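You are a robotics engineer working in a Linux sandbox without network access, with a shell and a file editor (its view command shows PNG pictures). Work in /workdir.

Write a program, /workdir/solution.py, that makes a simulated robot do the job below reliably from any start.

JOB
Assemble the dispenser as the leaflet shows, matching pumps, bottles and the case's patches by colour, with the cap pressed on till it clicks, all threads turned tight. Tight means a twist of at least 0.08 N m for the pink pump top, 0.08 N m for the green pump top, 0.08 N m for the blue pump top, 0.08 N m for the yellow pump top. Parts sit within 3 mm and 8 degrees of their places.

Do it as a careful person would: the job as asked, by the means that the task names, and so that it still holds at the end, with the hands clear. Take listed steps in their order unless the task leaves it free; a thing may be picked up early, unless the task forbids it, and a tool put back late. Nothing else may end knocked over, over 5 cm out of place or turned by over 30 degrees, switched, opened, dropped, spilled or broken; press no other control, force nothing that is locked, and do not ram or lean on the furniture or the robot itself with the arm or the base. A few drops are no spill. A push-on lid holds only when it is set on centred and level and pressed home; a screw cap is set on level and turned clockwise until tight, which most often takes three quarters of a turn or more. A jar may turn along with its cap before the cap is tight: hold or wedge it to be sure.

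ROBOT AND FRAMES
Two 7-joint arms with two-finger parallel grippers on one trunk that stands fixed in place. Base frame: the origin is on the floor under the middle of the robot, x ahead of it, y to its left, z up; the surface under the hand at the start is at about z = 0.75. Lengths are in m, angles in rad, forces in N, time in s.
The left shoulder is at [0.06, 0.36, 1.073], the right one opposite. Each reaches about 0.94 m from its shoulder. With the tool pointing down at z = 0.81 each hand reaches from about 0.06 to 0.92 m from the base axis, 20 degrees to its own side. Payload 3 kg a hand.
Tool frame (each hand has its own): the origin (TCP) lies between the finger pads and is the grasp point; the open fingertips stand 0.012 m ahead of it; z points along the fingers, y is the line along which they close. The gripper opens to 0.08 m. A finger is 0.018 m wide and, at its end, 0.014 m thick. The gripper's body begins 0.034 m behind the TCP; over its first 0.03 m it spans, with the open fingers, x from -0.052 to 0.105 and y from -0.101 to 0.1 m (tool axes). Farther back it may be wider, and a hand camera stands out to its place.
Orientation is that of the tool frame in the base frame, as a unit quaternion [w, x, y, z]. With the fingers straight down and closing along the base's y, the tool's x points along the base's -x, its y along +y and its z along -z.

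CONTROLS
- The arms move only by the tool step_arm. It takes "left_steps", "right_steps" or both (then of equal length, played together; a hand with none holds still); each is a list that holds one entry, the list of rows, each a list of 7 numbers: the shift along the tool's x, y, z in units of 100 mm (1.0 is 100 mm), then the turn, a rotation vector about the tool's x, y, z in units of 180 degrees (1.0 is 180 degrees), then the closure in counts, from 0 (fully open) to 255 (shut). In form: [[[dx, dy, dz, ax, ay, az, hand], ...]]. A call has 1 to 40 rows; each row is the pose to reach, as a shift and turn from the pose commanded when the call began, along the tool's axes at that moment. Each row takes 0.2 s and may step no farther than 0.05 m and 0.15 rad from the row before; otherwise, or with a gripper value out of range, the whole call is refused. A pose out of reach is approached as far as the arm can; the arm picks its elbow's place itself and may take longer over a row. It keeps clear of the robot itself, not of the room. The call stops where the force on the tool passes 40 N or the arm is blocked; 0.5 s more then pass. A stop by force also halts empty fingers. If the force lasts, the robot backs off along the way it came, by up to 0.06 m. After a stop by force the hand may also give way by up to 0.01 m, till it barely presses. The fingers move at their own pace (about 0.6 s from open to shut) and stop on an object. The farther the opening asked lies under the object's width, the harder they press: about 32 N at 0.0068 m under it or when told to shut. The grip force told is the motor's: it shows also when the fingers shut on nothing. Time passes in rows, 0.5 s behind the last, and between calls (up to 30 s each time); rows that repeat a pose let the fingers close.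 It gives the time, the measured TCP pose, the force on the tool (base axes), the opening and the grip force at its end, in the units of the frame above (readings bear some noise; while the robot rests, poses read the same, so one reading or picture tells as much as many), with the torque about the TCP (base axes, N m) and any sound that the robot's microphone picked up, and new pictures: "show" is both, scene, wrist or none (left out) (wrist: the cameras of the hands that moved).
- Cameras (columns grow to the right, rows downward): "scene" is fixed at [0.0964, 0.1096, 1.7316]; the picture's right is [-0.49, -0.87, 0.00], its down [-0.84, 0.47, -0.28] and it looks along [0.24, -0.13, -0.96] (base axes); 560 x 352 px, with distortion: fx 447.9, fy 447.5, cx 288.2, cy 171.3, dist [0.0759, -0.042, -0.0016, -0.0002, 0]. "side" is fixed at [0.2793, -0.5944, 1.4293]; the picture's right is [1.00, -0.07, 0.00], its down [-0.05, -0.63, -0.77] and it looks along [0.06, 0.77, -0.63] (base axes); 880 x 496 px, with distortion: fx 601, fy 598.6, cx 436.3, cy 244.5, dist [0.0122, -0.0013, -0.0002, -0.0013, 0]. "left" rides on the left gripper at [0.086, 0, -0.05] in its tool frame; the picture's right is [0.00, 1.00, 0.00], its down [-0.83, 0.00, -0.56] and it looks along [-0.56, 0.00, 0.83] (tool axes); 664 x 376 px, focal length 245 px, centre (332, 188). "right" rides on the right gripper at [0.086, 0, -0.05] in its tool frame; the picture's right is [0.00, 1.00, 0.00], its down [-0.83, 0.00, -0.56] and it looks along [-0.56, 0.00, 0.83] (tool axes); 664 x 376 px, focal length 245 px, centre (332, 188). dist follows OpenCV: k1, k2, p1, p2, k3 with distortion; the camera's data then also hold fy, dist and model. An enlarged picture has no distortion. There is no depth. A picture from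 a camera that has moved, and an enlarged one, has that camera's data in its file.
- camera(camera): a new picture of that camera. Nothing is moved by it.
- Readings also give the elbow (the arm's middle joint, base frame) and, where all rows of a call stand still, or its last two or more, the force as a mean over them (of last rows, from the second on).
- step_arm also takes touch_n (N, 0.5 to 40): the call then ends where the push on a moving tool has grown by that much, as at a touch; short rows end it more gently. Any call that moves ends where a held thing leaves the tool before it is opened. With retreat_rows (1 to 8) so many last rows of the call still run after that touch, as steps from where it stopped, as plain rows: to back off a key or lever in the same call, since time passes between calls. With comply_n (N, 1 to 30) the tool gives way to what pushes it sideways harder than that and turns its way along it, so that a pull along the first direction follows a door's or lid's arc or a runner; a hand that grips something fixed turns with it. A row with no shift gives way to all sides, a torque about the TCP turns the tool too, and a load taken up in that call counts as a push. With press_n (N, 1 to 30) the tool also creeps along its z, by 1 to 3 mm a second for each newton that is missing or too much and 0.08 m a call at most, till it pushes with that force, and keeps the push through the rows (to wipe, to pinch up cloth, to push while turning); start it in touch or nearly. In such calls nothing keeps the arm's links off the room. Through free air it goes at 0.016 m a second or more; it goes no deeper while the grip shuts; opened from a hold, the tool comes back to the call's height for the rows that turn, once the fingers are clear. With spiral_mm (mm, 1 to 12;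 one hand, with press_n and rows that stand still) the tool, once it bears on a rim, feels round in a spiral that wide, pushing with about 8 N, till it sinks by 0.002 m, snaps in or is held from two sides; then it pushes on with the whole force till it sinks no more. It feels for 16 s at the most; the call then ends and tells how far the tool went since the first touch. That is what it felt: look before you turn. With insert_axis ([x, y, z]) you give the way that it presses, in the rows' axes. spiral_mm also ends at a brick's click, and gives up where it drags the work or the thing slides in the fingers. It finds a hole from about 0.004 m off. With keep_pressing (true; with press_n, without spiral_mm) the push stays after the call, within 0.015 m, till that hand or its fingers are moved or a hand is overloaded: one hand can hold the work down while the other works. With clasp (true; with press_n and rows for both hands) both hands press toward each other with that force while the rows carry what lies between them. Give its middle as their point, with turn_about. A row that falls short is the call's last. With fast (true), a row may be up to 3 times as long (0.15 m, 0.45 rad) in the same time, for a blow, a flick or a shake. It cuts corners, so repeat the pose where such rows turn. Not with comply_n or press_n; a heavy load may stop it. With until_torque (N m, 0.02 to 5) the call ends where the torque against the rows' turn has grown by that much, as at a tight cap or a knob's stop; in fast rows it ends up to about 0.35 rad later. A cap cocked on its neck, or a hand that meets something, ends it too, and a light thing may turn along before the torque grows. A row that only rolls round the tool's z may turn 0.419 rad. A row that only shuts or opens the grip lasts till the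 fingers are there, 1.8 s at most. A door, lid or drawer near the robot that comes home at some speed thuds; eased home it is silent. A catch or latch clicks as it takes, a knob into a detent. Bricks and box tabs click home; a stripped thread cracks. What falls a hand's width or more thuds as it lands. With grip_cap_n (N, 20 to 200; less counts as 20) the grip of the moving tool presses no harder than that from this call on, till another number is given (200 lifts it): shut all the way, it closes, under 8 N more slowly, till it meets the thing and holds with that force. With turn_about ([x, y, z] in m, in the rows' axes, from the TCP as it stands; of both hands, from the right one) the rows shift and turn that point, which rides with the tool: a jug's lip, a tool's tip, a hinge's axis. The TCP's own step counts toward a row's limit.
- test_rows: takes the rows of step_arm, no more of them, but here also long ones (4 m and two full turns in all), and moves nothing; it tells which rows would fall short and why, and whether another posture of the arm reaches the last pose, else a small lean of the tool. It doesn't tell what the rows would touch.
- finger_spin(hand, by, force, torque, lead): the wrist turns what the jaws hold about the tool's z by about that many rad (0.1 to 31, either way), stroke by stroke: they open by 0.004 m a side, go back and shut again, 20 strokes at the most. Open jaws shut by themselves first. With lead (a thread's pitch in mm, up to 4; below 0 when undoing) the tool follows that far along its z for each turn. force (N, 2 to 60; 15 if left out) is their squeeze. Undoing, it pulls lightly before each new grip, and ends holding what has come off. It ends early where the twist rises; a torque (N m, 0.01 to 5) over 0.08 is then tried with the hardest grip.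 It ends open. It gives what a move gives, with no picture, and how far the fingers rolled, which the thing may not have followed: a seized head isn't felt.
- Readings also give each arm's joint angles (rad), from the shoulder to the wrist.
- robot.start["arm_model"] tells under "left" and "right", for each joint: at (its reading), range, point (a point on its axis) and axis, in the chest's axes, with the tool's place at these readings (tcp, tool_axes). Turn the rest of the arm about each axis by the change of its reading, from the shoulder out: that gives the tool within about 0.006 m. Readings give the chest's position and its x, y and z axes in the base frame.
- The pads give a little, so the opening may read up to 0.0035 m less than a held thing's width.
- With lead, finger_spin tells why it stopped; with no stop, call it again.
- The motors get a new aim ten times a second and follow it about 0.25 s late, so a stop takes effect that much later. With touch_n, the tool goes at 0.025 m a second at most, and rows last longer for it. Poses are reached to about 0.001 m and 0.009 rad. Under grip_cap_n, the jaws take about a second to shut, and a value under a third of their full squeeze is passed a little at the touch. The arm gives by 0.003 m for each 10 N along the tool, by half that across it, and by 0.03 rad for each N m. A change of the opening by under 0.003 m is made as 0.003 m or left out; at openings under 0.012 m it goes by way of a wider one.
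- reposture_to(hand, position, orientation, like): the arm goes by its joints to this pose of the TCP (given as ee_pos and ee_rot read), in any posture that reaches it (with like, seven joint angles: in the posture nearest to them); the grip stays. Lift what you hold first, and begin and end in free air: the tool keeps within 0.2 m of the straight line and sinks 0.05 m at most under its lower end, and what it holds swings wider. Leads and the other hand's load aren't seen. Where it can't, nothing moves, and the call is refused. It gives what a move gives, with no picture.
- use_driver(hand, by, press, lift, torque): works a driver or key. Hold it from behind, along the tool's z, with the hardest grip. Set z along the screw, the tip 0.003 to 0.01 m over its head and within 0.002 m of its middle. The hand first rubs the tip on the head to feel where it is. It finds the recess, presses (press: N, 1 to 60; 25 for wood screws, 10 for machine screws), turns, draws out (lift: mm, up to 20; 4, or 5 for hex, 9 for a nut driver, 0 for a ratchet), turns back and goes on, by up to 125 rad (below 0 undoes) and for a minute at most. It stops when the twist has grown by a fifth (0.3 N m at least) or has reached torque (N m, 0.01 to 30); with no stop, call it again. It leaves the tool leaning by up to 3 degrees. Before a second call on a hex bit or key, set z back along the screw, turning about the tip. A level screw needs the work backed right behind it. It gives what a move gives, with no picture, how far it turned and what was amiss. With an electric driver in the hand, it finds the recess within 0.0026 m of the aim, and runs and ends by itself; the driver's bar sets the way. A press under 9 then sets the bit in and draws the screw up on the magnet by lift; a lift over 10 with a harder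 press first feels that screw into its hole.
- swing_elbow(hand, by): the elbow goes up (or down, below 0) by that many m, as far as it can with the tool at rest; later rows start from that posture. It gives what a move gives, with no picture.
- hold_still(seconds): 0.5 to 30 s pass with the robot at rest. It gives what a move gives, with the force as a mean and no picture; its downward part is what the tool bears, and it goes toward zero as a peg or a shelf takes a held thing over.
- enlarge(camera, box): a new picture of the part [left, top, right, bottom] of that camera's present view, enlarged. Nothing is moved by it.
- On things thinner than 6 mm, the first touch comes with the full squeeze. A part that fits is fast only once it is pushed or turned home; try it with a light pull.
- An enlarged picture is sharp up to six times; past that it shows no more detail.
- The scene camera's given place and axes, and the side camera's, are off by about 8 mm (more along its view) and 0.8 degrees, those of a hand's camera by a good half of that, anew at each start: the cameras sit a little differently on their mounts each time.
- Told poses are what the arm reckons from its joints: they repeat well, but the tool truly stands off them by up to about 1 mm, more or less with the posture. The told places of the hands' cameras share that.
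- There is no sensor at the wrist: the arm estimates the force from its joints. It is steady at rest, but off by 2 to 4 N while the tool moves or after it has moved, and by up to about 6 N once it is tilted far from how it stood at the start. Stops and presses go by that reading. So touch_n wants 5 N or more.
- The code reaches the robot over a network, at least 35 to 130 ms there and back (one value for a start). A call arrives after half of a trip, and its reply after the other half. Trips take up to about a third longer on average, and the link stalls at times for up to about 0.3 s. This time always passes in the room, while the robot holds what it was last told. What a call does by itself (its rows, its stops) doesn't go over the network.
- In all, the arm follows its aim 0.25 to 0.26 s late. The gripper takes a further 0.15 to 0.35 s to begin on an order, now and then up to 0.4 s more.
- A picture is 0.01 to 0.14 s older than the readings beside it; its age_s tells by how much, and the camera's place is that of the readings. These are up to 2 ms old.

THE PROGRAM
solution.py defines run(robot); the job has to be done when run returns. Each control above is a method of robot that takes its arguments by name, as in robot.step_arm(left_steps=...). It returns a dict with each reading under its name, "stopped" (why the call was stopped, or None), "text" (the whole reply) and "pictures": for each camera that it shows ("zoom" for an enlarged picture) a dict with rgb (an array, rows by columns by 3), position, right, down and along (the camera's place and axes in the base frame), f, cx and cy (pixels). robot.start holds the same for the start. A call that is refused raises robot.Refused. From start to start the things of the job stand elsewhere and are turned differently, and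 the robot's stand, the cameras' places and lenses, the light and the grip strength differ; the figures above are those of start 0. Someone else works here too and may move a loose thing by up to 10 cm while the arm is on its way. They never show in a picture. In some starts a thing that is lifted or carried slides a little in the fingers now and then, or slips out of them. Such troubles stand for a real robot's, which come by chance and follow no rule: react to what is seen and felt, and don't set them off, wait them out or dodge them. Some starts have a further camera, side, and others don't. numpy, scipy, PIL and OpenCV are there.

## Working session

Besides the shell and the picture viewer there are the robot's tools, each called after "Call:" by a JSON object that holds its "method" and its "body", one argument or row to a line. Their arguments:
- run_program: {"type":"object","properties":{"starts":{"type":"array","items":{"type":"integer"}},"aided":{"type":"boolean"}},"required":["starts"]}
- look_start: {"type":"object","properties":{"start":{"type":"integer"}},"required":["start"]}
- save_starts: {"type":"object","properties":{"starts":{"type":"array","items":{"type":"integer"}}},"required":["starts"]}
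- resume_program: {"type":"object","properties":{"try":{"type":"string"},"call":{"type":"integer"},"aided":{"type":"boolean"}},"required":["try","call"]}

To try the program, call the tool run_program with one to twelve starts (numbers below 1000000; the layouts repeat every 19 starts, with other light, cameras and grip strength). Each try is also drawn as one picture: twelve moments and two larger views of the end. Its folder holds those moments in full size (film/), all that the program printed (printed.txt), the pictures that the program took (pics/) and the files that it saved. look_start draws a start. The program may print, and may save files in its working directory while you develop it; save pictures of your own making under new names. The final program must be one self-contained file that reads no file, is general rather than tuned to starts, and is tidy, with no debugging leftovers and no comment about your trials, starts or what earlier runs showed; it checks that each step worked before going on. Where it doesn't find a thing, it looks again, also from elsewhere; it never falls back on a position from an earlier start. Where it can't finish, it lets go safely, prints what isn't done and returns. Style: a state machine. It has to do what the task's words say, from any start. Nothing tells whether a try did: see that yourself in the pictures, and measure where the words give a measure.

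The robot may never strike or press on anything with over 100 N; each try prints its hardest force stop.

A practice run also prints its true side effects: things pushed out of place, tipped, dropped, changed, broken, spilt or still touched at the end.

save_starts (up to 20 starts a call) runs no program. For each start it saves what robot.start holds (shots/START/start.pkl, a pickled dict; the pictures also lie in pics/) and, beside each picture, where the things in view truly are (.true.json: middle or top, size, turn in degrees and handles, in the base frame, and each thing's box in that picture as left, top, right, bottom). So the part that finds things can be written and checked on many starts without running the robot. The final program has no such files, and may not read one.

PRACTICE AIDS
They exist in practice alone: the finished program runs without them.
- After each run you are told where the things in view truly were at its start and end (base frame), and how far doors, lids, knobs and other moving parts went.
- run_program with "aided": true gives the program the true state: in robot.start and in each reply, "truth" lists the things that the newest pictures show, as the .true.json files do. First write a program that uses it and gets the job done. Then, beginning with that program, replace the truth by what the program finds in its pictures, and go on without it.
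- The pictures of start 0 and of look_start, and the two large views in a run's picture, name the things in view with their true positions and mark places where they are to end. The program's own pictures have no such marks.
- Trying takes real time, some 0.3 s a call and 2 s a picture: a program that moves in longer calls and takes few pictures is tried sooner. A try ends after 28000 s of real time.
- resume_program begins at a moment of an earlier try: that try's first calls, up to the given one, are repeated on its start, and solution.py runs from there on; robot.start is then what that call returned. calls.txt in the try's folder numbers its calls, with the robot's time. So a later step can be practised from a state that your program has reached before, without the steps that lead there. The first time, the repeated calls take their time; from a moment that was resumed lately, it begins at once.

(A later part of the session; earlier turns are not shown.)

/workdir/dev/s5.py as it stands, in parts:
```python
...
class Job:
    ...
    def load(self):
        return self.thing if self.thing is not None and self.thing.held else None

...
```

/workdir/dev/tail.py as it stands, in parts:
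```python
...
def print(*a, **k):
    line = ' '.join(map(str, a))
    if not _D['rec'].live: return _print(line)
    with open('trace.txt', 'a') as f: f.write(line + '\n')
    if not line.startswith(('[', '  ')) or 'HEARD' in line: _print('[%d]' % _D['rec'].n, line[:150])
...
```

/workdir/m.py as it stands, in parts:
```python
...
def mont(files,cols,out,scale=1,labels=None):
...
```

Call:
{"method": "run_program", "body": {
  "starts": [248,249,250,251,253,254,256,259,261,265],
  "aided": false
}}

```text
start 248: the program ran to its end; ended at 614 s after 329 calls; force stops 0; side effects: none; picture: runs/025_start248/film.png
truly, at the start (base frame, m): dispenser case middle [0.464, -0.026, 0.78], turned -87.0 degrees; pink travel bottle middle [0.512, 0.146, 0.806], turned 127.0 degrees; green travel bottle middle [0.472, 0.368, 0.762], turned 2.0 degrees; blue travel bottle middle [0.509, 0.076, 0.806], turned -152.0 degrees; yellow travel bottle middle [0.48, 0.207, 0.806], turned -90.0 degrees; pink pump top middle [0.489, -0.173, 0.819], turned -92.0 degrees; green pump top middle [0.486, -0.281, 0.819], turned -92.0 degrees; blue pump top middle [0.491, -0.119, 0.819], turned -92.0 degrees; yellow pump top middle [0.488, -0.227, 0.819], turned -92.0 degrees; dispenser cap middle [0.367, 0.214, 0.796], turned 76.0 degrees; pump rack middle [0.489, -0.2, 0.794], turned -92.0 degrees; dispenser leaflet middle [0.659, -0.109, 0.883], turned -90.0 degrees; hand soap pump middle [0.826, -0.186, 0.937], slid to -0.0 (shut 0.0, open 0.013); bottle board middle [0.44, 0.18, 0.763], turned -90.0 degrees; crumpled tissue middle [0.722, 0.319, 0.757], its own corners [[0.655, 0.332, 0.76], [0.708, 0.255, 0.758], [0.788, 0.299, 0.756], [0.753, 0.386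, 0.755]], 74% lying open; right desk drawer middle [0.49, -0.003, 0.649], slid to 0.0 (shut 0.0, open 0.35)
truly, at the end (base frame, m): dispenser case middle [0.463, -0.026, 0.78], turned -86.0 degrees; pink travel bottle middle [0.228, 0.03, 0.058], turned -179.0 degrees; green travel bottle middle [0.472, 0.368, 0.762], turned 2.0 degrees; blue travel bottle middle [0.477, -0.039, 0.797], turned -176.0 degrees; yellow travel bottle middle [0.475, -0.012, 0.797], turned -86.0 degrees; pink pump top middle [0.491, -0.174, 0.819], turned -91.0 degrees; green pump top middle [0.488, -0.282, 0.819], turned -91.0 degrees; blue pump top middle [0.476, -0.039, 0.813], turned -83.0 degrees; yellow pump top middle [0.475, -0.012, 0.813], turned -88.0 degrees; dispenser cap middle [0.367, 0.215, 0.796], turned 76.0 degrees; bottle board middle [0.439, 0.18, 0.763], turned -91.0 degrees
truly, parts that move: hand soap pump slides from 0 (shut) to 13 (open) mm: -0 at the start, -0 to -0 on the way, -0 at the end; right desk drawer slides from 0 (shut) to 350 (open) mm: 0 at the start, 0 to 0 on the way, 0 at the end
Setback (move the pink bottle): the pink bottle is not where it was put
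Setback (move the pink bottle): the pink bottle is not to be seen
Setback (move the pink bottle): the left arm was stopped: stopped in row 8 (left hand): the held thing left the tool; the commanded pose is now the measured one
Setback (move the pink bottle): the pink bottle is not to be seen
Setback (move the pink bottle): the pink bottle is not to be seen
Setback (move the pink bottle): the pink bottle is not to be seen
Setback (move the pink bottle): the pink bottle is not to be seen
Not done: the pink pump is not screwed tight; the pink bottle is not in the case; the green pump is not screwed tight; the green bottle is not in the case; the cap is not pressed on.

start 249: the program ran to its end; ended at 667 s after 347 calls; force stops 0; side effects: none; picture: runs/025_start249/film.png
truly, at the start (base frame, m): dispenser case middle [0.436, 0.008, 0.78], turned -63.0 degrees; pink travel bottle middle [0.41, 0.154, 0.806], turned -98.0 degrees; green travel bottle middle [0.511, 0.255, 0.762], turned 176.0 degrees; blue travel bottle middle [0.372, 0.085, 0.806], turned -153.0 degrees; yellow travel bottle middle [0.417, 0.207, 0.806], turned -98.0 degrees; pink pump top middle [0.406, -0.152, 0.819], turned -84.0 degrees; green pump top middle [0.417, -0.26, 0.819], turned -84.0 degrees; blue pump top middle [0.401, -0.099, 0.819], turned -84.0 degrees; yellow pump top middle [0.412, -0.206, 0.819], turned -84.0 degrees; dispenser cap middle [0.313, 0.164, 0.796], turned 8.0 degrees; bottle board middle [0.374, 0.186, 0.763], turned -98.0 degrees; dispenser leaflet middle [0.6, 0.022, 0.883], turned -89.0 degrees; hand soap pump middle [0.776, -0.186, 0.937], slid to -0.0 (shut 0.0, open 0.013); pump rack middle [0.409, -0.179, 0.794], turned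 -84.0 degrees; crumpled tissue middle [0.672, 0.319, 0.757], its own corners [[0.605, 0.332, 0.76], [0.658, 0.255, 0.758], [0.738, 0.299, 0.756], [0.703, 0.386, 0.755]], 74% lying open; hand soap bottle collar middle [0.784, -0.193, 0.836], turned -132.0 degrees
truly, at the end (base frame, m): dispenser case middle [0.439, 0.01, 0.78], turned -65.0 degrees; pink travel bottle middle [0.422, 0.016, 0.797], turned -155.0 degrees; green travel bottle middle [0.432, -0.007, 0.797], turned 25.0 degrees; blue travel bottle middle [0.456, 0.004, 0.797], turned 25.0 degrees; yellow travel bottle middle [0.445, 0.028, 0.797], turned -65.0 degrees; pink pump top middle [0.421, 0.016, 0.813], turned -67.0 degrees; green pump top middle [0.432, -0.007, 0.813], turned -65.0 degrees; blue pump top middle [0.456, 0.004, 0.813], turned -64.0 degrees; yellow pump top middle [0.445, 0.028, 0.813], turned -69.0 degrees; dispenser cap middle [0.439, 0.01, 0.835], turned 25.0 degrees; dispenser leaflet middle [0.6, 0.022, 0.883], turned -89.0 degrees; pump rack middle [0.41, -0.18, 0.794], turned -84.0 degrees; bottle board middle [0.374, 0.187, 0.763], turned -98.0 degrees; right desk drawer middle [0.44, -0.003, 0.649], slid to 0.0 (shut 0.0, open 0.35); hand soap pump middle [0.776, -0.186, 0.937], slid to -0.0 (shut 0.0, open 0.013); round cap middle [0.783, -0.1, 0.829], turned -82.0 degrees
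truly, parts that move: hand soap pump slides from 0 (shut) to 13 (open) mm: -0 at the start, -0 to -0 on the way, -0 at the end; right desk drawer slides from 0 (shut) to 350 (open) mm: 0 at the start, 0 to 0 on the way, 0 at the end; left desk drawer slides from 0 (shut) to 350 (open) mm: 0 at the start, 0 to 0 on the way, 0 at the end
The dispenser is assembled.

start 250: the program ran to its end; ended at 771 s after 431 calls; force stops 0; side effects: none; picture: runs/025_start250/film.png
truly, at the start (base frame, m): dispenser case middle [0.489, -0.058, 0.78], turned -107.0 degrees; pink travel bottle middle [0.495, 0.086, 0.806], turned -89.0 degrees; green travel bottle middle [0.426, 0.285, 0.762], turned 135.0 degrees; blue travel bottle middle [0.496, 0.032, 0.806], turned -89.0 degrees; yellow travel bottle middle [0.494, 0.14, 0.806], turned -89.0 degrees; pink pump top middle [0.436, -0.207, 0.819], turned -87.0 degrees; green pump top middle [0.441, -0.315, 0.819], turned -87.0 degrees; blue pump top middle [0.434, -0.153, 0.819], turned -87.0 degrees; yellow pump top middle [0.439, -0.261, 0.819], turned -87.0 degrees; dispenser cap middle [0.404, 0.085, 0.796], turned -13.0 degrees; hand soap pump middle [0.826, -0.236, 0.937], slid to -0.0 (shut 0.0, open 0.013); crumpled tissue middle [0.722, 0.269, 0.757], its own corners [[0.655, 0.282, 0.76], [0.708, 0.205, 0.758], [0.788, 0.249, 0.756], [0.753, 0.336, 0.755]], 74% lying open; hand soap bottle collar middle [0.834, -0.243, 0.836], turned -132.0 degrees; dispenser leaflet middle [0.654, -0.062, 0.883], turned -91.0 degrees; pump rack middle [0.438, -0.234, 0.794], turned -87.0 degrees; USB plug middle [0.866, 0.196, 0.758], turned 82.0 degrees
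truly, at the end (base frame, m): dispenser case middle [0.489, -0.059, 0.78], turned -107.0 degrees; pink travel bottle middle [0.48, -0.043, 0.797], turned -17.0 degrees; green travel bottle middle [0.472, -0.067, 0.797], turned -17.0 degrees; blue travel bottle middle [0.497, -0.075, 0.797], turned -17.0 degrees; yellow travel bottle middle [0.505, -0.05, 0.797], turned -17.0 degrees; pink pump top middle [0.48, -0.043, 0.813], turned -110.0 degrees; green pump top middle [0.472, -0.067, 0.813], turned -106.0 degrees; blue pump top middle [0.497, -0.075, 0.813], turned -109.0 degrees; yellow pump top middle [0.505, -0.05, 0.813], turned -143.0 degrees; dispenser cap middle [0.489, -0.059, 0.835], turned 73.0 degrees; dispenser leaflet middle [0.654, -0.062, 0.883], turned -91.0 degrees; pump rack middle [0.439, -0.233, 0.794], turned -87.0 degrees; bottle board middle [0.453, 0.114, 0.763], turned -90.0 degrees; right desk drawer middle [0.49, -0.053, 0.649], slid to 0.0 (shut 0.0, open 0.35); hand soap pump middle [0.826, -0.236, 0.937], slid to -0.0 (shut 0.0, open 0.013); hand soap bottle collar middle [0.834, -0.243, 0.836], turned -132.0 degrees
truly, parts that move: hand soap pump slides from 0 (shut) to 13 (open) mm: -0 at the start, -0 to -0 on the way, -0 at the end; right desk drawer slides from 0 (shut) to 350 (open) mm: 0 at the start, 0 to 0 on the way, 0 at the end; left desk drawer slides from 0 (shut) to 350 (open) mm: 0 at the start, 0 to 0 on the way, 0 at the end
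Setback (move the yellow pump): the left arm was stopped: stopped in row 6 (left hand): the held thing left the tool; the commanded pose is now the measured one
Setback (move the green bottle): the left arm was stopped: stopped in row 5 (left hand): the held thing left the tool; the commanded pose is now the measured one
Setback (move the cap to the case): the cap is not where it was
The dispenser is assembled.

start 251: the program ran to its end; ended at 627 s after 343 calls; force stops 0; side effects: none; picture: runs/025_start251/film.png
truly, at the start (base frame, m): dispenser case middle [0.415, -0.06, 0.78], turned -78.0 degrees; pink travel bottle middle [0.393, 0.115, 0.806], turned 49.0 degrees; green travel bottle middle [0.436, 0.221, 0.762], turned -150.0 degrees; blue travel bottle middle [0.376, 0.047, 0.806], turned -77.0 degrees; yellow travel bottle middle [0.352, 0.152, 0.806], turned -77.0 degrees; pink pump top middle [0.372, -0.21, 0.819], turned -82.0 degrees; green pump top middle [0.386, -0.317, 0.819], turned -82.0 degrees; blue pump top middle [0.365, -0.157, 0.819], turned -82.0 degrees; yellow pump top middle [0.379, -0.264, 0.819], turned -82.0 degrees; dispenser cap middle [0.259, 0.064, 0.796], turned 156.0 degrees; pump rack middle [0.376, -0.237, 0.794], turned -82.0 degrees; hand soap pump middle [0.726, -0.236, 0.937], slid to -0.0 (shut 0.0, open 0.013); dispenser leaflet middle [0.565, -0.06, 0.883], turned -90.0 degrees; hand soap bottle collar middle [0.734, -0.243, 0.836], turned -132.0 degrees; crumpled tissue middle [0.622, 0.269, 0.757], its own corners [[0.555, 0.282, 0.76], [0.608, 0.205, 0.758], [0.688, 0.249, 0.756], [0.653, 0.336, 0.755]], 74% lying open; hand soap bottle middle [0.734, -0.243, 0.828], turned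 -132.0 degrees
truly, at the end (base frame, m): dispenser case middle [0.419, -0.054, 0.78], turned -79.0 degrees; pink travel bottle middle [0.404, -0.044, 0.797], turned 11.0 degrees; green travel bottle middle [0.409, -0.068, 0.797], turned -169.0 degrees; blue travel bottle middle [0.434, -0.064, 0.797], turned -79.0 degrees; yellow travel bottle middle [0.429, -0.038, 0.797], turned -79.0 degrees; pink pump top middle [0.403, -0.044, 0.813], turned -80.0 degrees; green pump top middle [0.408, -0.068, 0.813], turned -80.0 degrees; blue pump top middle [0.434, -0.064, 0.813], turned -80.0 degrees; yellow pump top middle [0.428, -0.038, 0.813], turned -79.0 degrees; dispenser cap middle [0.419, -0.054, 0.835], turned -169.0 degrees; dispenser leaflet middle [0.565, -0.06, 0.883], turned -90.0 degrees; pump rack middle [0.376, -0.237, 0.794], turned -82.0 degrees; bottle board middle [0.319, 0.117, 0.763], turned -78.0 degrees; hand soap pump middle [0.726, -0.236, 0.937], slid to -0.0 (shut 0.0, open 0.013); right desk drawer middle [0.39, -0.053, 0.649], slid to 0.0 (shut 0.0, open 0.35); hand soap bottle collar middle [0.734, -0.243, 0.836], turned -132.0 degrees
truly, parts that move: hand soap pump slides from 0 (shut) to 13 (open) mm: -0 at the start, -0 to -0 on the way, -0 at the end; sprayer button slides from 0 (shut) to 4 (open) mm: -0 at the start, -0 to -0 on the way, -0 at the end; right desk drawer slides from 0 (shut) to 350 (open) mm: 0 at the start, 0 to 0 on the way, 0 at the end; left desk drawer slides from 0 (shut) to 350 (open) mm: 0 at the start, 0 to 0 on the way, 0 at the end
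The dispenser is assembled.

start 253: the program ran to its end; ended at 657 s after 394 calls; force stops 0; side effects: none; picture: runs/025_start253/film.png
truly, at the start (base frame, m): dispenser case middle [0.73, 0.0, 0.78], turned -116.0 degrees; pink travel bottle middle [0.723, 0.153, 0.806], turned -85.0 degrees; green travel bottle middle [0.668, 0.356, 0.762], turned 149.0 degrees; blue travel bottle middle [0.728, 0.099, 0.806], turned -85.0 degrees; yellow travel bottle middle [0.718, 0.207, 0.806], turned -85.0 degrees; pink pump top middle [0.716, -0.162, 0.819], turned -96.0 degrees; green pump top middle [0.705, -0.27, 0.819], turned -96.0 degrees; blue pump top middle [0.721, -0.109, 0.819], turned -96.0 degrees; yellow pump top middle [0.71, -0.216, 0.819], turned -96.0 degrees; dispenser cap middle [0.66, 0.138, 0.796], turned 114.0 degrees; pump rack middle [0.713, -0.189, 0.794], turned -96.0 degrees; bottle board middle [0.681, 0.176, 0.763], turned -85.0 degrees; dispenser leaflet middle [0.912, 0.0, 0.883], turned -90.0 degrees; right desk drawer middle [0.74, -0.003, 0.649], slid to 0.0 (shut 0.0, open 0.35)
truly, at the end (base frame, m): dispenser case middle [0.73, 0.001, 0.78], turned -115.0 degrees; pink travel bottle middle [0.722, 0.152, 0.806], turned -86.0 degrees; green travel bottle middle [0.668, 0.356, 0.762], turned 149.0 degrees; blue travel bottle middle [0.736, -0.016, 0.797], turned -25.0 degrees; yellow travel bottle middle [0.748, 0.007, 0.797], turned 156.0 degrees; pink pump top middle [0.722, 0.153, 0.832], turned 0.0 degrees; green pump top middle [0.705, -0.27, 0.819], turned -96.0 degrees; blue pump top middle [0.736, -0.016, 0.813], turned -18.0 degrees; yellow pump top middle [0.747, 0.006, 0.813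], turned -23.0 degrees; dispenser cap middle [0.659, 0.139, 0.796], turned 113.0 degrees; dispenser leaflet middle [0.912, 0.0, 0.883], turned -90.0 degrees; bottle board middle [0.68, 0.176, 0.763], turned -86.0 degrees
truly, parts that move: right desk drawer slides from 0 (shut) to 350 (open) mm: 0 at the start, 0 to 0 on the way, 0 at the end; hand soap pump slides from 0 (shut) to 13 (open) mm: -0 at the start, -0 to -0 on the way, -0 at the end
Setback (move the yellow pump): the yellow pump is not where it was put
Setback (screw the blue pump tight): the blue bottle is not where it was
Setback (screw the blue pump tight): the blue bottle is not where it was
Setback (screw the blue pump tight): the blue bottle is not where it was
Setback (screw the pink pump tight): the pink bottle is not where it was
Setback (screw the pink pump tight): the pink bottle is not where it was
Setback (screw the pink pump tight): the pink bottle is not where it was
Setback (screw the pink pump tight): the pink bottle is not where it was
Setback (screw the pink pump tight): the pink bottle is not where it was
Setback (screw the pink pump tight): the pink bottle is not where it was
Setback (screw the pink pump tight): the pink bottle is not where it was
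Not done: the pink pump is not screwed tight; the pink bottle is not in the case; the green pump is not screwed tight; the green bottle is not in the case; the cap is not pressed on.

start 254: the program ran to its end; ended at 592 s after 307 calls; force stops 0; side effects: none; picture: runs/025_start254/film.png
truly, at the start (base frame, m): dispenser case middle [0.398, -0.018, 0.78], turned -97.0 degrees; pink travel bottle middle [0.385, 0.138, 0.806], turned -83.0 degrees; green travel bottle middle [0.373, 0.246, 0.806], turned -83.0 degrees; blue travel bottle middle [0.392, 0.085, 0.806], turned -83.0 degrees; yellow travel bottle middle [0.415, 0.206, 0.806], turned -28.0 degrees; pink pump top middle [0.358, -0.161, 0.819], turned -99.0 degrees; green pump top middle [0.342, -0.268, 0.819], turned -99.0 degrees; blue pump top middle [0.367, -0.108, 0.819], turned -99.0 degrees; yellow pump top middle [0.35, -0.214, 0.819], turned -99.0 degrees; dispenser cap middle [0.248, 0.133, 0.793], turned -31.0 degrees; hand soap pump middle [0.726, -0.186, 0.937], slid to -0.0 (shut 0.0, open 0.013); hand soap bottle collar middle [0.734, -0.193, 0.836], turned -132.0 degrees; hand soap bottle middle [0.734, -0.193, 0.828], turned -132.0 degrees; round cap middle [0.733, -0.1, 0.829], turned -82.0 degrees; leather pouch middle [0.753, 0.098, 0.789]; pointed cap middle [0.726, -0.065, 0.841], turned -90.0 degrees
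truly, at the end (base frame, m): dispenser case middle [0.396, -0.019, 0.78], turned -97.0 degrees; pink travel bottle middle [0.384, -0.004, 0.797], turned -97.0 degrees; green travel bottle middle [0.381, -0.03, 0.797], turned -7.0 degrees; blue travel bottle middle [0.407, -0.033, 0.797], turned -97.0 degrees; yellow travel bottle middle [0.41, -0.008, 0.797], turned -97.0 degrees; pink pump top middle [0.384, -0.004, 0.813], turned -95.0 degrees; green pump top middle [0.381, -0.03, 0.813], turned -97.0 degrees; blue pump top middle [0.407, -0.033, 0.813], turned -97.0 degrees; yellow pump top middle [0.41, -0.008, 0.813], turned -95.0 degrees; dispenser cap middle [0.396, -0.019, 0.835], turned -7.0 degrees; dispenser leaflet middle [0.555, 0.017, 0.883], turned -91.0 degrees; pump rack middle [0.355, -0.188, 0.794], turned -99.0 degrees; bottle board middle [0.343, 0.161, 0.763], turned -84.0 degrees; hand soap pump middle [0.726, -0.186, 0.937], slid to -0.0 (shut 0.0, open 0.013); pointed cap middle [0.726, -0.065, 0.841], turned -90.0 degrees; round cap middle [0.733, -0.1, 0.829], turned -82.0 degrees
truly, parts that move: hand soap pump slides from 0 (shut) to 13 (open) mm: -0 at the start, -0 to -0 on the way, -0 at the end; sprayer button slides from 0 (shut) to 4 (open) mm: -0 at the start, -0 to -0 on the way, -0 at the end; right desk drawer slides from 0 (shut) to 350 (open) mm: 0 at the start, 0 to 0 on the way, 0 at the end
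The dispenser is assembled.

start 256: the program ran to its end; ended at 646 s after 357 calls; force stops 0; side effects: none; picture: runs/025_start256/film.png
truly, at the start (base frame, m): dispenser case middle [0.413, -0.01, 0.78], turned -71.0 degrees; pink travel bottle middle [0.431, 0.144, 0.806], turned -92.0 degrees; green travel bottle middle [0.475, 0.245, 0.806], turned 128.0 degrees; blue travel bottle middle [0.463, 0.073, 0.806], turned 80.0 degrees; yellow travel bottle middle [0.467, 0.199, 0.806], turned -65.0 degrees; pink pump top middle [0.375, -0.159, 0.819], turned -86.0 degrees; green pump top middle [0.382, -0.267, 0.819], turned -86.0 degrees; blue pump top middle [0.371, -0.105, 0.819], turned -86.0 degrees; yellow pump top middle [0.378, -0.213, 0.819], turned -86.0 degrees; dispenser cap middle [0.318, 0.113, 0.796], turned -140.0 degrees; hand soap pump middle [0.776, -0.186, 0.937], slid to -0.0 (shut 0.0, open 0.013); hand soap bottle collar middle [0.784, -0.193, 0.836], turned -132.0 degrees; dispenser leaflet middle [0.601, -0.003, 0.883], turned -90.0 degrees; pump rack middle [0.377, -0.186, 0.794], turned -86.0 degrees; crumpled tissue middle [0.672, 0.319, 0.757], its own corners [[0.605, 0.332, 0.76], [0.658, 0.255, 0.758], [0.738, 0.299, 0.756], [0.703, 0.386, 0.755]], 74% lying open; hand soap bottle middle [0.784, -0.193, 0.828], turned -132.0 degrees
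truly, at the end (base frame, m): dispenser case middle [0.414, -0.008, 0.78], turned -71.0 degrees; pink travel bottle middle [0.398, 0.0, 0.797], turned -161.0 degrees; green travel bottle middle [0.406, -0.024, 0.797], turned -71.0 degrees; blue travel bottle middle [0.431, -0.016, 0.797], turned 19.0 degrees; yellow travel bottle middle [0.422, 0.009, 0.797], turned -161.0 degrees; pink pump top middle [0.398, -0.001, 0.813], turned -75.0 degrees; green pump top middle [0.406, -0.024, 0.813], turned -70.0 degrees; blue pump top middle [0.43, -0.016, 0.813], turned -73.0 degrees; yellow pump top middle [0.422, 0.009, 0.813], turned -73.0 degrees; dispenser cap middle [0.414, -0.008, 0.835], turned -161.0 degrees; dispenser leaflet middle [0.601, -0.003, 0.883], turned -90.0 degrees; pump rack middle [0.377, -0.186, 0.794], turned -86.0 degrees; bottle board middle [0.392, 0.173, 0.763], turned -94.0 degrees; right desk drawer middle [0.44, -0.003, 0.649], slid to 0.0 (shut 0.0, open 0.35); pointed cap middle [0.776, -0.065, 0.841], turned -90.0 degrees; hand soap pump middle [0.776, -0.186, 0.937], slid to -0.0 (shut 0.0, open 0.013)
truly, parts that move: hand soap pump slides from 0 (shut) to 13 (open) mm: -0 at the start, -0 to -0 on the way, -0 at the end; right desk drawer slides from 0 (shut) to 350 (open) mm: 0 at the start, 0 to 0 on the way, 0 at the end
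The dispenser is assembled.

start 259: the program ran to its end; ended at 645 s after 351 calls; force stops 0; side effects: none; picture: runs/025_start259/film.png
truly, at the start (base frame, m): dispenser case middle [0.545, 0.078, 0.78], turned -90.0 degrees; pink travel bottle middle [0.517, 0.229, 0.806], turned -96.0 degrees; green travel bottle middle [0.602, 0.41, 0.762], turned -27.0 degrees; blue travel bottle middle [0.511, 0.175, 0.806], turned -96.0 degrees; yellow travel bottle middle [0.523, 0.282, 0.806], turned -96.0 degrees; pink pump top middle [0.493, -0.073, 0.819], turned -101.0 degrees; green pump top middle [0.473, -0.179, 0.819], turned -101.0 degrees; blue pump top middle [0.503, -0.02, 0.819], turned -101.0 degrees; yellow pump top middle [0.483, -0.126, 0.819], turned -101.0 degrees; dispenser cap middle [0.426, 0.372, 0.793], turned 146.0 degrees; pump rack middle [0.489, -0.099, 0.794], turned -101.0 degrees; dispenser leaflet middle [0.689, -0.006, 0.883], turned -91.0 degrees; hand soap pump middle [0.876, -0.086, 0.937], slid to -0.0 (shut 0.0, open 0.013); bottle board middle [0.48, 0.26, 0.763], turned -96.0 degrees; crumpled tissue middle [0.772, 0.419, 0.757], its own corners [[0.705, 0.432, 0.76], [0.758, 0.355, 0.758], [0.838, 0.399, 0.756], [0.803, 0.486, 0.755]], 74% lying open; right desk drawer middle [0.54, 0.097, 0.649], slid to 0.0 (shut 0.0, open 0.35)
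truly, at the end (base frame, m): dispenser case middle [0.544, 0.076, 0.78], turned -92.0 degrees; pink travel bottle middle [0.532, 0.09, 0.797], turned -92.0 degrees; green travel bottle middle [0.531, 0.064, 0.797], turned -92.0 degrees; blue travel bottle middle [0.557, 0.063, 0.797], turned -92.0 degrees; yellow travel bottle middle [0.558, 0.088, 0.797], turned -92.0 degrees; pink pump top middle [0.532, 0.09, 0.813], turned -92.0 degrees; green pump top middle [0.531, 0.064, 0.813], turned -94.0 degrees; blue pump top middle [0.557, 0.063, 0.813], turned -93.0 degrees; yellow pump top middle [0.557, 0.088, 0.813], turned -92.0 degrees; dispenser cap middle [0.544, 0.076, 0.835], turned 178.0 degrees; dispenser leaflet middle [0.689, -0.006, 0.883], turned -91.0 degrees; pump rack middle [0.489, -0.1, 0.794], turned -101.0 degrees; bottle board middle [0.48, 0.259, 0.763], turned -98.0 degrees; right desk drawer middle [0.54, 0.097, 0.649], slid to 0.0 (shut 0.0, open 0.35); hand soap pump middle [0.876, -0.086, 0.937], slid to -0.0 (shut 0.0, open 0.013); hand soap bottle collar middle [0.884, -0.093, 0.836], turned -132.0 degrees
truly, parts that move: hand soap pump slides from 0 (shut) to 13 (open) mm: -0 at the start, -0 to -0 on the way, -0 at the end; right desk drawer slides from 0 (shut) to 350 (open) mm: 0 at the start, 0 to 0 on the way, 0 at the end
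Setback (move the green bottle): the left arm fell short
The dispenser is assembled.

start 261: the program ran to its end; ended at 605 s after 319 calls; force stops 0; side effects: none; picture: runs/025_start261/film.png
truly, at the start (base frame, m): dispenser case middle [0.377, -0.037, 0.78], turned -61.0 degrees; pink travel bottle middle [0.385, 0.113, 0.806], turned -99.0 degrees; green travel bottle middle [0.403, 0.22, 0.806], turned -99.0 degrees; blue travel bottle middle [0.413, 0.063, 0.806], turned 112.0 degrees; yellow travel bottle middle [0.394, 0.167, 0.806], turned -99.0 degrees; pink pump top middle [0.329, -0.227, 0.819], turned -94.0 degrees; green pump top middle [0.322, -0.334, 0.819], turned -94.0 degrees; blue pump top middle [0.332, -0.173, 0.819], turned -94.0 degrees; yellow pump top middle [0.325, -0.28, 0.819], turned -94.0 degrees; dispenser cap middle [0.25, 0.115, 0.794], turned 111.0 degrees; hand soap pump middle [0.726, -0.236, 0.937], slid to -0.0 (shut 0.0, open 0.013); hand soap bottle collar middle [0.734, -0.243, 0.836], turned -132.0 degrees; hand soap bottle middle [0.734, -0.243, 0.828], turned -132.0 degrees; dispenser leaflet middle [0.56, -0.082, 0.883], turned -90.0 degrees; bottle board middle [0.35, 0.147, 0.763], turned -99.0 degrees; crumpled tissue middle [0.622, 0.269, 0.757], its own corners [[0.555, 0.282, 0.76], [0.608, 0.205, 0.758], [0.688, 0.249, 0.756], [0.653, 0.336, 0.755]], 74% lying open
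truly, at the end (base frame, m): dispenser case middle [0.376, -0.038, 0.78], turned -62.0 degrees; pink travel bottle middle [0.358, -0.033, 0.797], turned -152.0 degrees; green travel bottle middle [0.371, -0.055, 0.797], turned -152.0 degrees; blue travel bottle middle [0.394, -0.043, 0.797], turned 28.0 degrees; yellow travel bottle middle [0.382, -0.02, 0.797], turned -62.0 degrees; pink pump top middle [0.358, -0.033, 0.813], turned -64.0 degrees; green pump top middle [0.371, -0.055, 0.813], turned -63.0 degrees; blue pump top middle [0.394, -0.043, 0.813], turned -63.0 degrees; yellow pump top middle [0.381, -0.02, 0.813], turned -67.0 degrees; dispenser cap middle [0.376, -0.038, 0.835], turned 118.0 degrees; dispenser leaflet middle [0.56, -0.082, 0.883], turned -90.0 degrees; bottle board middle [0.349, 0.147, 0.763], turned -100.0 degrees; pump rack middle [0.327, -0.254, 0.794], turned -94.0 degrees; right desk drawer middle [0.39, -0.053, 0.649], slid to 0.0 (shut 0.0, open 0.35); hand soap pump middle [0.726, -0.236, 0.937], slid to -0.0 (shut 0.0, open 0.013); hand soap bottle collar middle [0.734, -0.243, 0.836], turned -132.0 degrees
truly, parts that move: hand soap pump slides from 0 (shut) to 13 (open) mm: -0 at the start, -0 to -0 on the way, -0 at the end; sprayer button slides from 0 (shut) to 4 (open) mm: -0 at the start, -0 to -0 on the way, -0 at the end; right desk drawer slides from 0 (shut) to 350 (open) mm: 0 at the start, 0 to 0 on the way, 0 at the end
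The dispenser is assembled.

start 265: the program ran to its end; ended at 677 s after 358 calls; force stops 0; side effects: none; picture: runs/025_start265/film.png
truly, at the start (base frame, m): dispenser case middle [0.528, 0.118, 0.78], turned -93.0 degrees; pink travel bottle middle [0.523, 0.264, 0.806], turned -91.0 degrees; green travel bottle middle [0.526, 0.372, 0.806], turned -91.0 degrees; blue travel bottle middle [0.479, 0.125, 0.762], turned -15.0 degrees; yellow travel bottle middle [0.525, 0.318, 0.806], turned -91.0 degrees; pink pump top middle [0.507, -0.068, 0.819], turned -101.0 degrees; green pump top middle [0.487, -0.174, 0.819], turned -101.0 degrees; blue pump top middle [0.517, -0.015, 0.819], turned -101.0 degrees; yellow pump top middle [0.497, -0.121, 0.819], turned -101.0 degrees; dispenser cap middle [0.422, 0.219, 0.796], turned -124.0 degrees; bottle board middle [0.484, 0.292, 0.763], turned -91.0 degrees; hand soap pump middle [0.876, -0.086, 0.937], slid to -0.0 (shut 0.0, open 0.013); hand soap bottle collar middle [0.884, -0.093, 0.836], turned -132.0 degrees; dispenser leaflet middle [0.701, 0.098, 0.883], turned -93.0 degrees; hand soap bottle middle [0.884, -0.093, 0.828], turned -132.0 degrees; pump rack middle [0.502, -0.095, 0.794], turned -101.0 degrees
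truly, at the end (base frame, m): dispenser case middle [0.53, 0.12, 0.78], turned -93.0 degrees; pink travel bottle middle [0.518, 0.133, 0.797], turned -93.0 degrees; green travel bottle middle [0.517, 0.108, 0.797], turned -93.0 degrees; blue travel bottle middle [0.542, 0.107, 0.797], turned 87.0 degrees; yellow travel bottle middle [0.544, 0.132, 0.797], turned -93.0 degrees; pink pump top middle [0.517, 0.133, 0.813], turned -93.0 degrees; green pump top middle [0.516, 0.108, 0.813], turned -90.0 degrees; blue pump top middle [0.541, 0.107, 0.813], turned -90.0 degrees; yellow pump top middle [0.543, 0.132, 0.813], turned -99.0 degrees; dispenser cap middle [0.53, 0.12, 0.835], turned -93.0 degrees; dispenser leaflet middle [0.701, 0.098, 0.883], turned -93.0 degrees; bottle board middle [0.484, 0.293, 0.763], turned -92.0 degrees; pump rack middle [0.502, -0.095, 0.794], turned -101.0 degrees; right desk drawer middle [0.54, 0.097, 0.649], slid to 0.0 (shut 0.0, open 0.35); hand soap pump middle [0.876, -0.086, 0.937], slid to -0.0 (shut 0.0, open 0.013); round cap middle [0.884, 0.0, 0.829], turned -82.0 degrees
truly, parts that move: hand soap pump slides from 0 (shut) to 13 (open) mm: -0 at the start, -0 to -0 on the way, -0 at the end; right desk drawer slides from 0 (shut) to 350 (open) mm: 0 at the start, 0 to 0 on the way, 0 at the end; left desk drawer slides from 0 (shut) to 350 (open) mm: 0 at the start, 0 to 0 on the way, 0 at the end
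Setback (move the blue bottle): the left arm fell short
The dispenser is assembled.
```

```bash
cd /workdir; ls runs/025_start248 runs/025_start248/pics | head -30; head -70 runs/025_start248/calls.txt | cut -c1-200
```

```text
runs/025_start248:
calls.txt
film
film.png
pics
printed.txt
solution.py

runs/025_start248/pics:
000_left.json
000_left.png
000_right.json
000_right.png
000_scene.json
000_scene.png
000_side.json
000_side.png
005_left.json
005_left.png
007_left.json
007_left.png
010_left.json
010_left.png
011_zoom.json
011_zoom.png
013_left.json
013_left.png
014_zoom.json
014_zoom.png
017_left.json
1 1.4 s step_arm
2 5.1 s step_arm
3 7.1 s step_arm
4 7.2 s camera
5 9.5 s step_arm
6 9.6 s camera
7 12.8 s step_arm
8 12.9 s camera
9 13.0 s enlarge
10 15.5 s step_arm
11 15.6 s camera
12 15.8 s enlarge
13 18.4 s step_arm
14 18.5 s camera
15 18.6 s enlarge
16 21.0 s step_arm
17 21.1 s camera
18 21.3 s enlarge
19 23.7 s step_arm
20 23.9 s camera
21 24.0 s enlarge
22 26.7 s step_arm
23 26.8 s camera
24 26.9 s enlarge
25 57.1 s test_rows
26 62.5 s step_arm
27 63.7 s step_arm
28 63.8 s enlarge
29 65.3 s step_arm
30 65.5 s enlarge
31 66.6 s step_arm
32 68.4 s step_arm
33 69.8 s step_arm
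34 71.1 s step_arm
35 71.2 s enlarge
36 73.7 s step_arm
37 75.3 s step_arm
38 75.4 s enlarge
39 76.6 s step_arm
40 77.6 s step_arm
41 78.7 s step_arm
42 81.4 s step_arm
43 83.0 s step_arm
44 84.0 s step_arm
45 85.9 s step_arm
46 86.0 s enlarge
47 86.2 s test_rows
48 88.9 s step_arm
49 89.9 s step_arm
50 90.1 s enlarge
51 91.6 s step_arm
52 91.7 s enlarge
53 92.9 s step_arm
54 94.5 s step_arm
55 95.8 s step_arm
56 97.0 s step_arm
57 97.2 s enlarge
58 102.5 s step_arm
59 104.2 s step_arm
60 104.3 s enlarge
61 105.5 s step_arm
62 108.7 s step_arm
63 110.2 s step_arm
64 112.0 s step_arm
65 112.2 s enlarge
66 113.1 s step_arm
67 115.7 s step_arm
68 119.5 s step_arm
69 119.6 s camera
70 119.7 s enlarge
```

View /workdir/runs/025_start248/film.png

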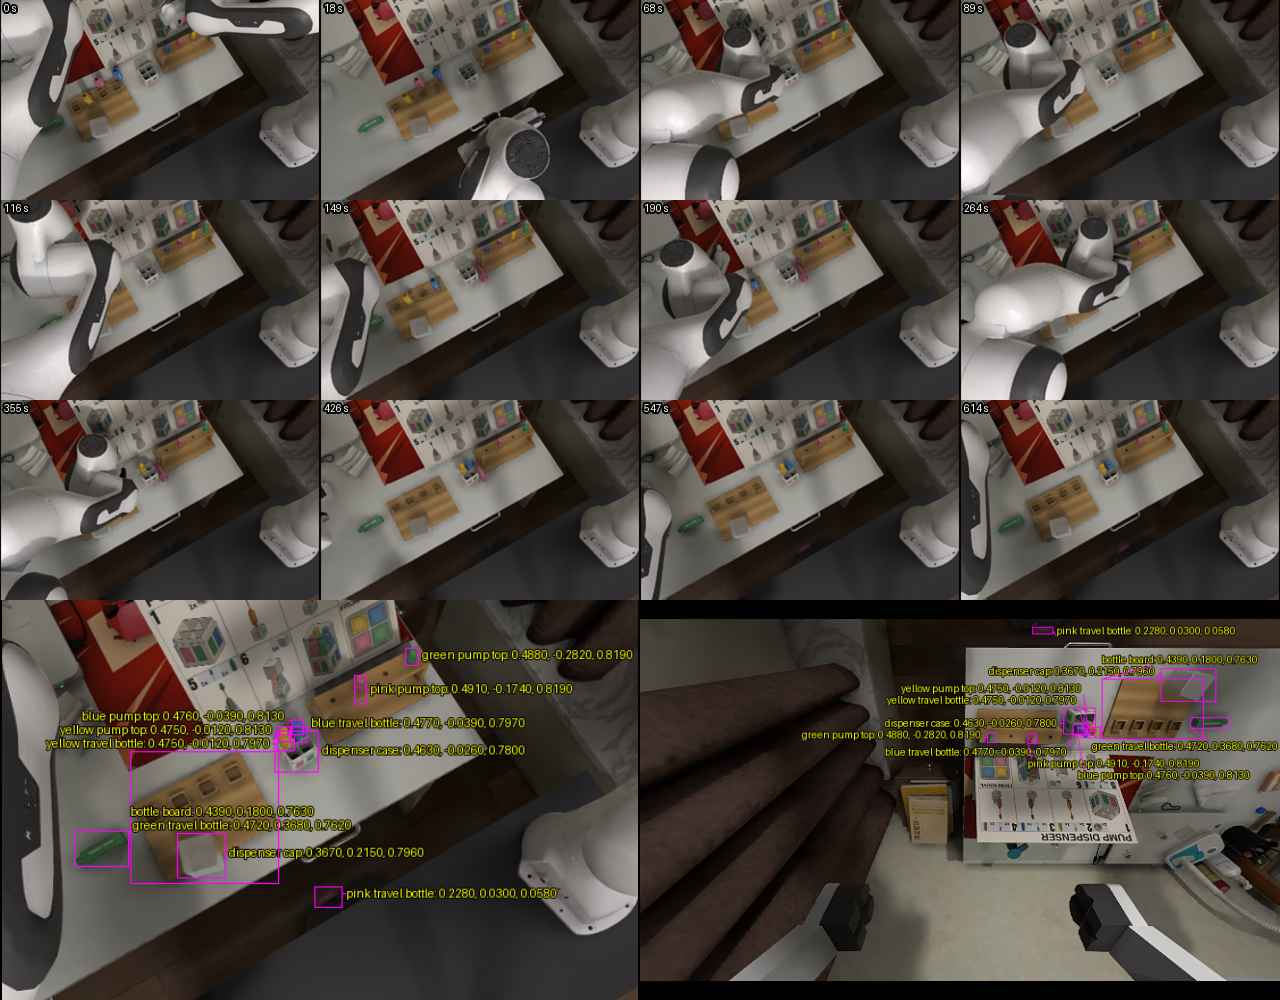

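```bash
cd /workdir; cat m.py | head -20; ls runs/025_start248/pics/*.png | xargs -n1 basename | tr '\n' ' ' | cut -c1-2500; echo; awk '{printf "%s:%s:%s ",$1,$2,substr($4,1,4)}' runs/025_start248/calls.txt | cut -c1000-5200; cat runs/025_start248/pics/050_zoom.json 2>/dev/null | head -30
```

```text
import cv2,numpy as np,sys
def mont(files,cols,out,scale=1,labels=None):
    ims=[cv2.imread(f) if isinstance(f,str) else f for f in files]
    ims=[cv2.resize(i,None,fx=scale,fy=scale,interpolation=cv2.INTER_CUBIC if scale>1 else cv2.INTER_AREA) for i in ims]
    h=max(i.shape[0] for i in ims);w=max(i.shape[1] for i in ims)
    rows=(len(ims)+cols-1)//cols
    M=np.zeros((rows*h,cols*w,3),np.uint8)
    for k,i in enumerate(ims):
        r,c=divmod(k,cols);M[r*h:r*h+i.shape[0],c*w:c*w+i.shape[1]]=i
        cv2.putText(M,str(labels[k] if labels else k),(c*w+3,r*h+16),0,0.55,(0,255,255),2)
    cv2.imwrite(out,M)
000_left.png 000_right.png 000_scene.png 000_side.png 005_left.png 007_left.png 010_left.png 011_zoom.png 013_left.png 014_zoom.png 017_left.png 018_zoom.png 020_left.png 021_zoom.png 024_left.png 025_zoom.png 027_left.png 028_zoom.png 034_zoom.png 036_zoom.png 042_zoom.png 046_zoom.png 055_zoom.png 060_zoom.png 062_zoom.png 068_zoom.png 072_zoom.png 078_zoom.png 083_left.png 084_zoom.png 087_left.png 088_zoom.png 090_left.png 091_zoom.png 093_left.png 094_zoom.png 097_left.png 098_zoom.png 100_left.png 101_zoom.png 106_zoom.png 108_zoom.png 114_zoom.png 119_zoom.png 126_zoom.png 133_zoom.png 137_zoom.png 139_zoom.png 149_zoom.png 151_zoom.png 157_zoom.png 160_zoom.png 164_zoom.png 170_zoom.png 174_zoom.png 176_zoom.png 182_zoom.png 186_zoom.png 189_zoom.png 198_zoom.png 203_zoom.png 205_zoom.png 215_zoom.png 217_zoom.png 222_zoom.png 225_zoom.png 229_zoom.png 235_zoom.png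 240_left.png 241_zoom.png 243_left.png 244_zoom.png 246_left.png 247_zoom.png 249_left.png 250_zoom.png 252_left.png 253_zoom.png 262_zoom.png 264_zoom.png 269_left.png 270_zoom.png 275_zoom.png 277_zoom.png 283_zoom.png 288_left.png 289_zoom.png 291_left.png 292_zoom.png 294_left.png 295_zoom.png 297_left.png 298_zoom.png 300_left.png 301_zoom.png 303_left.png 304_zoom.png 309_left.png 310_zoom.png 312_left.png 313_zoom.png 315_left.png 316_zoom.png 318_left.png 319_zoom.png 321_left.png 322_zoom.png 327_left.png 328_zoom.png 330_left.png 331_zoom.png 333_left.png 334_zoom.png 336_left.png 337_zoom.png 339_left.png 340_zoom.png 342_left.png 343_zoom.png 348_left.png 349_zoom.png 351_left.png 352_zoom.png 354_left.png 355_zoom.png 357_left.png 358_zoom.png 360_left.png 361_zoom.png 363_left.png 364_zoom.png 

8:step 78:127.9:came 79:128.1:enla 80:130.5:step 81:130.7:came 82:130.8:enla 83:133.4:step 84:133.6:came 85:133.7:enla 86:148.7:test 87:153.3:step 88:154.3:step 89:154.4:enla 90:155.9:step 91:156.0:enla 92:157.2:step 93:159.0:step 94:160.2:step 95:162.3:step 96:162.4:enla 97:168.0:step 98:169.4:step 99:170.7:step 100:170.8:enla 101:172.0:step 102:173.1:step 103:174.1:step 104:175.2:step 105:178.6:step 106:178.7:enla 107:179.9:step 108:180.9:step 109:182.0:step 110:184.6:step 111:185.9:step 112:187.7:step 113:187.8:enla 114:189.8:step 115:190.8:step 116:190.9:enla 117:192.2:step 118:192.3:enla 119:193.5:step 120:195.1:step 121:234.1:fing 122:235.5:step 123:236.9:step 124:237.3:test 125:240.1:step 126:241.2:step 127:241.3:enla 128:242.6:step 129:242.7:enla 130:243.9:step 131:245.5:step 132:246.7:step 133:247.9:step 134:248.1:enla 135:251.1:step 136:252.1:step 137:252.2:enla 138:253.5:step 139:254.5:step 140:258.1:step 141:258.2:enla 142:259.4:step 143:263.7:step 144:265.0:step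 145:266.8:step 146:266.9:enla 147:267.2:test 148:270.5:step 149:271.6:step 150:271.7:enla 151:273.2:step 152:273.3:enla 153:274.5:step 154:276.3:step 155:277.6:step 156:279.6:step 157:279.7:enla 158:285.5:step 159:287.0:step 160:288.0:step 161:288.1:enla 162:289.3:step 163:292.7:step 164:292.8:enla 165:294.2:step 166:295.2:step 167:296.3:step 168:297.3:step 169:299.8:step 170:301.1:step 171:303.1:step 172:303.2:enla 173:308.9:step 174:310.4:step 175:311.4:step 176:311.5:enla 177:313.0:step 178:313.1:enla 179:314.3:step 180:316.1:step 181:355.1:fing 182:356.4:step 183:357.8:step 184:358.5:test 185:360.8:step 186:361.8:step 187:362.0:enla 188:363.3:step 189:363.4:enla 190:364.6:step 191:366.2:step 192:367.4:step 193:368.7:step 194:368.8:enla 195:371.4:step 196:372.6:step 197:372.7:enla 198:374.0:step 199:377.4:step 200:377.5:enla 201:378.9:step 202:380.1:step 203:384.1:step 204:385.3:step 205:387.2:step 206:387.3:enla 207:388.2:step 208:390.6:step 209:394.7:step 210:394.8:came 211:394.9:enla 212:398.1:step 213:398.2:came 214:398.4:enla 215:400.8:step 216:400.9:came 217:401.1:enla 218:403.7:step 219:403.8:came 220:403.9:enla 221:406.6:step 222:406.7:came 223:406.8:enla 224:425.9:step 225:433.6:repo 226:435.9:test 227:442.8:step 228:443.8:step 229:445.1:step 230:446.1:step 231:446.2:enla 232:447.5:step 233:447.6:enla 234:450.3:step 235:455.3:step 236:457.2:step 237:457.3:came 238:457.4:enla 239:460.1:test 240:466.8:step 241:467.9:step 242:469.0:step 243:469.1:enla 244:470.6:step 245:470.8:enla 246:472.0:step 247:473.8:step 248:475.1:step 249:476.3:step 250:476.6:enla 251:479.1:step 252:480.6:step 253:483.2:step 254:484.8:step 255:484.9:came 256:485.0:enla 257:487.7:step 258:487.8:came 259:487.9:enla 260:490.6:step 261:490.7:came 262:490.9:enla 263:492.9:step 264:493.1:came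 265:493.2:enla 266:495.6:step 267:495.8:came 268:495.9:enla 269:498.7:step 270:498.8:came 271:498.9:enla 272:514.0:step 273:515.1:step 274:519.3:step 275:519.5:came 276:519.6:enla 277:522.5:step 278:522.6:came 279:522.8:enla 280:525.0:step 281:525.1:came 282:525.2:enla 283:527.7:step 284:527.8:came 285:528.0:enla 286:530.6:step 287:530.7:came 288:530.9:enla 289:546.9:step 290:548.0:step 291:551.6:step 292:551.7:came 293:551.9:enla 294:554.5:step 295:554.6:came 296:554.8:enla 297:557.4:step 298:557.5:came 299:557.7:enla 300:559.9:step 301:560.1:came 302:560.2:enla 303:562.7:step 304:562.8:came 305:562.9:enla 306:565.6:step 307:565.7:came 308:565.9:enla 309:580.9:step 310:581.9:step 311:585.9:step 312:586.0:came 313:586.2:enla 314:588.9:step 315:589.0:came 316:589.1:enla 317:591.8:step 318:591.9:came 319:592.1:enla 320:594.3:step 321:594.4:came 322:594.6:enla 323:597.0:step 324:597.1:came 325:597.3:enla 326:600.0:step 327:600.1:came 328:600.2:enla 329:614.0:step 
```

```bash
cd /workdir; python3 - <<'E'
from m import mont
import json
p='runs/025_start248/pics/'
n='060_zoom 062_zoom 068_zoom 072_zoom 078_zoom 083_left 087_left 093_left 235_zoom 262_zoom 264_zoom 269_left 275_zoom 277_zoom 283_zoom 288_left'.split()
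mont([p+x+'.png' for x in n],4,'v1.png',0.6,n)
import cv2
im=cv2.imread('v1.png'); cv2.imwrite('v1.png',cv2.convertScaleAbs(im,alpha=1.5))
for x in n:
    d=json.load(open(p+x+'.json')); print(x,{k:d[k] for k in d if k in('position','along','right','f')})
E
```

```text
060_zoom {'position': [0.4446, 0.0935, 0.9513], 'right': [-0.6111, 0.7915, 0.0039], 'along': [0.4411, 0.3446, -0.8287], 'f': 845.8}
062_zoom {'position': [0.4429, 0.0939, 0.9099], 'right': [-0.6047, 0.7965, -0.0004], 'along': [0.4528, 0.3432, -0.8229], 'f': 607.5}
068_zoom {'position': [0.4428, 0.0949, 0.9063], 'right': [-0.5997, 0.8003, 0.0016], 'along': [0.4469, 0.3367, -0.8288], 'f': 447.3}
072_zoom {'position': [0.4799, 0.2412, 0.9222], 'right': [1.0, -0.004, 0.0078], 'along': [0.0043, -0.5617, -0.8273], 'f': 279.4}
078_zoom {'position': [0.4803, 0.2401, 0.9508], 'right': [1.0, 0.0014, 0.0001], 'along': [0.0009, -0.5625, -0.8268], 'f': 843.6}
083_left {'position': [0.3967, 0.2475, 1.1412], 'right': [0.1517, 0.9884, -0.0053], 'along': [0.1798, -0.0329, -0.9832], 'f': 245.2}
087_left {'position': [0.3344, 0.0618, 1.1223], 'right': [-0.6004, 0.7997, 0.0026], 'along': [0.3448, 0.2617, -0.9015], 'f': 245.2}
093_left {'position': [0.3668, -0.067, 1.1359], 'right': [0.1499, 0.9887, -0.0035], 'along': [0.2636, -0.0433, -0.9637], 'f': 245.2}
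235_zoom {'position': [0.4719, 0.0518, 0.9625], 'right': [0.998, 0.0635, -0.0005], 'along': [0.038, -0.6044, -0.7958], 'f': 774.7}
262_zoom {'position': [0.4611, -0.0621, 0.9501], 'right': [0.2709, -0.9626, -0.0026], 'along': [0.0624, 0.0203, -0.9979], 'f': 658.5}
264_zoom {'position': [0.4602, -0.0644, 0.9103], 'right': [0.2673, -0.9636, 0.0031], 'along': [0.0633, 0.0143, -0.9979], 'f': 533.8}
269_left {'position': [0.3603, -0.0624, 0.9789], 'right': [0.2673, -0.9636, 0.0028], 'along': [0.0636, 0.0148, -0.9979], 'f': 245.2}
275_zoom {'position': [0.2548, -0.0706, 0.8863], 'right': [0.0289, 0.9996, -0.0045], 'along': [0.5584, -0.0198, -0.8294], 'f': 663.3}
277_zoom {'position': [0.2542, -0.068, 0.8446], 'right': [0.029, 0.9996, 0.0014], 'along': [0.5667, -0.0152, -0.8237], 'f': 591.0}
283_zoom {'position': [0.2524, -0.0677, 0.8348], 'right': [0.0289, 0.9996, 0.0006], 'along': [0.5666, -0.0158, -0.8238], 'f': 542.3}
288_left {'position': [0.3491, 0.1598, 1.1378], 'right': [-0.2521, 0.9676, -0.0027], 'along': [0.2201, 0.0546, -0.974], 'f': 245.2}
```

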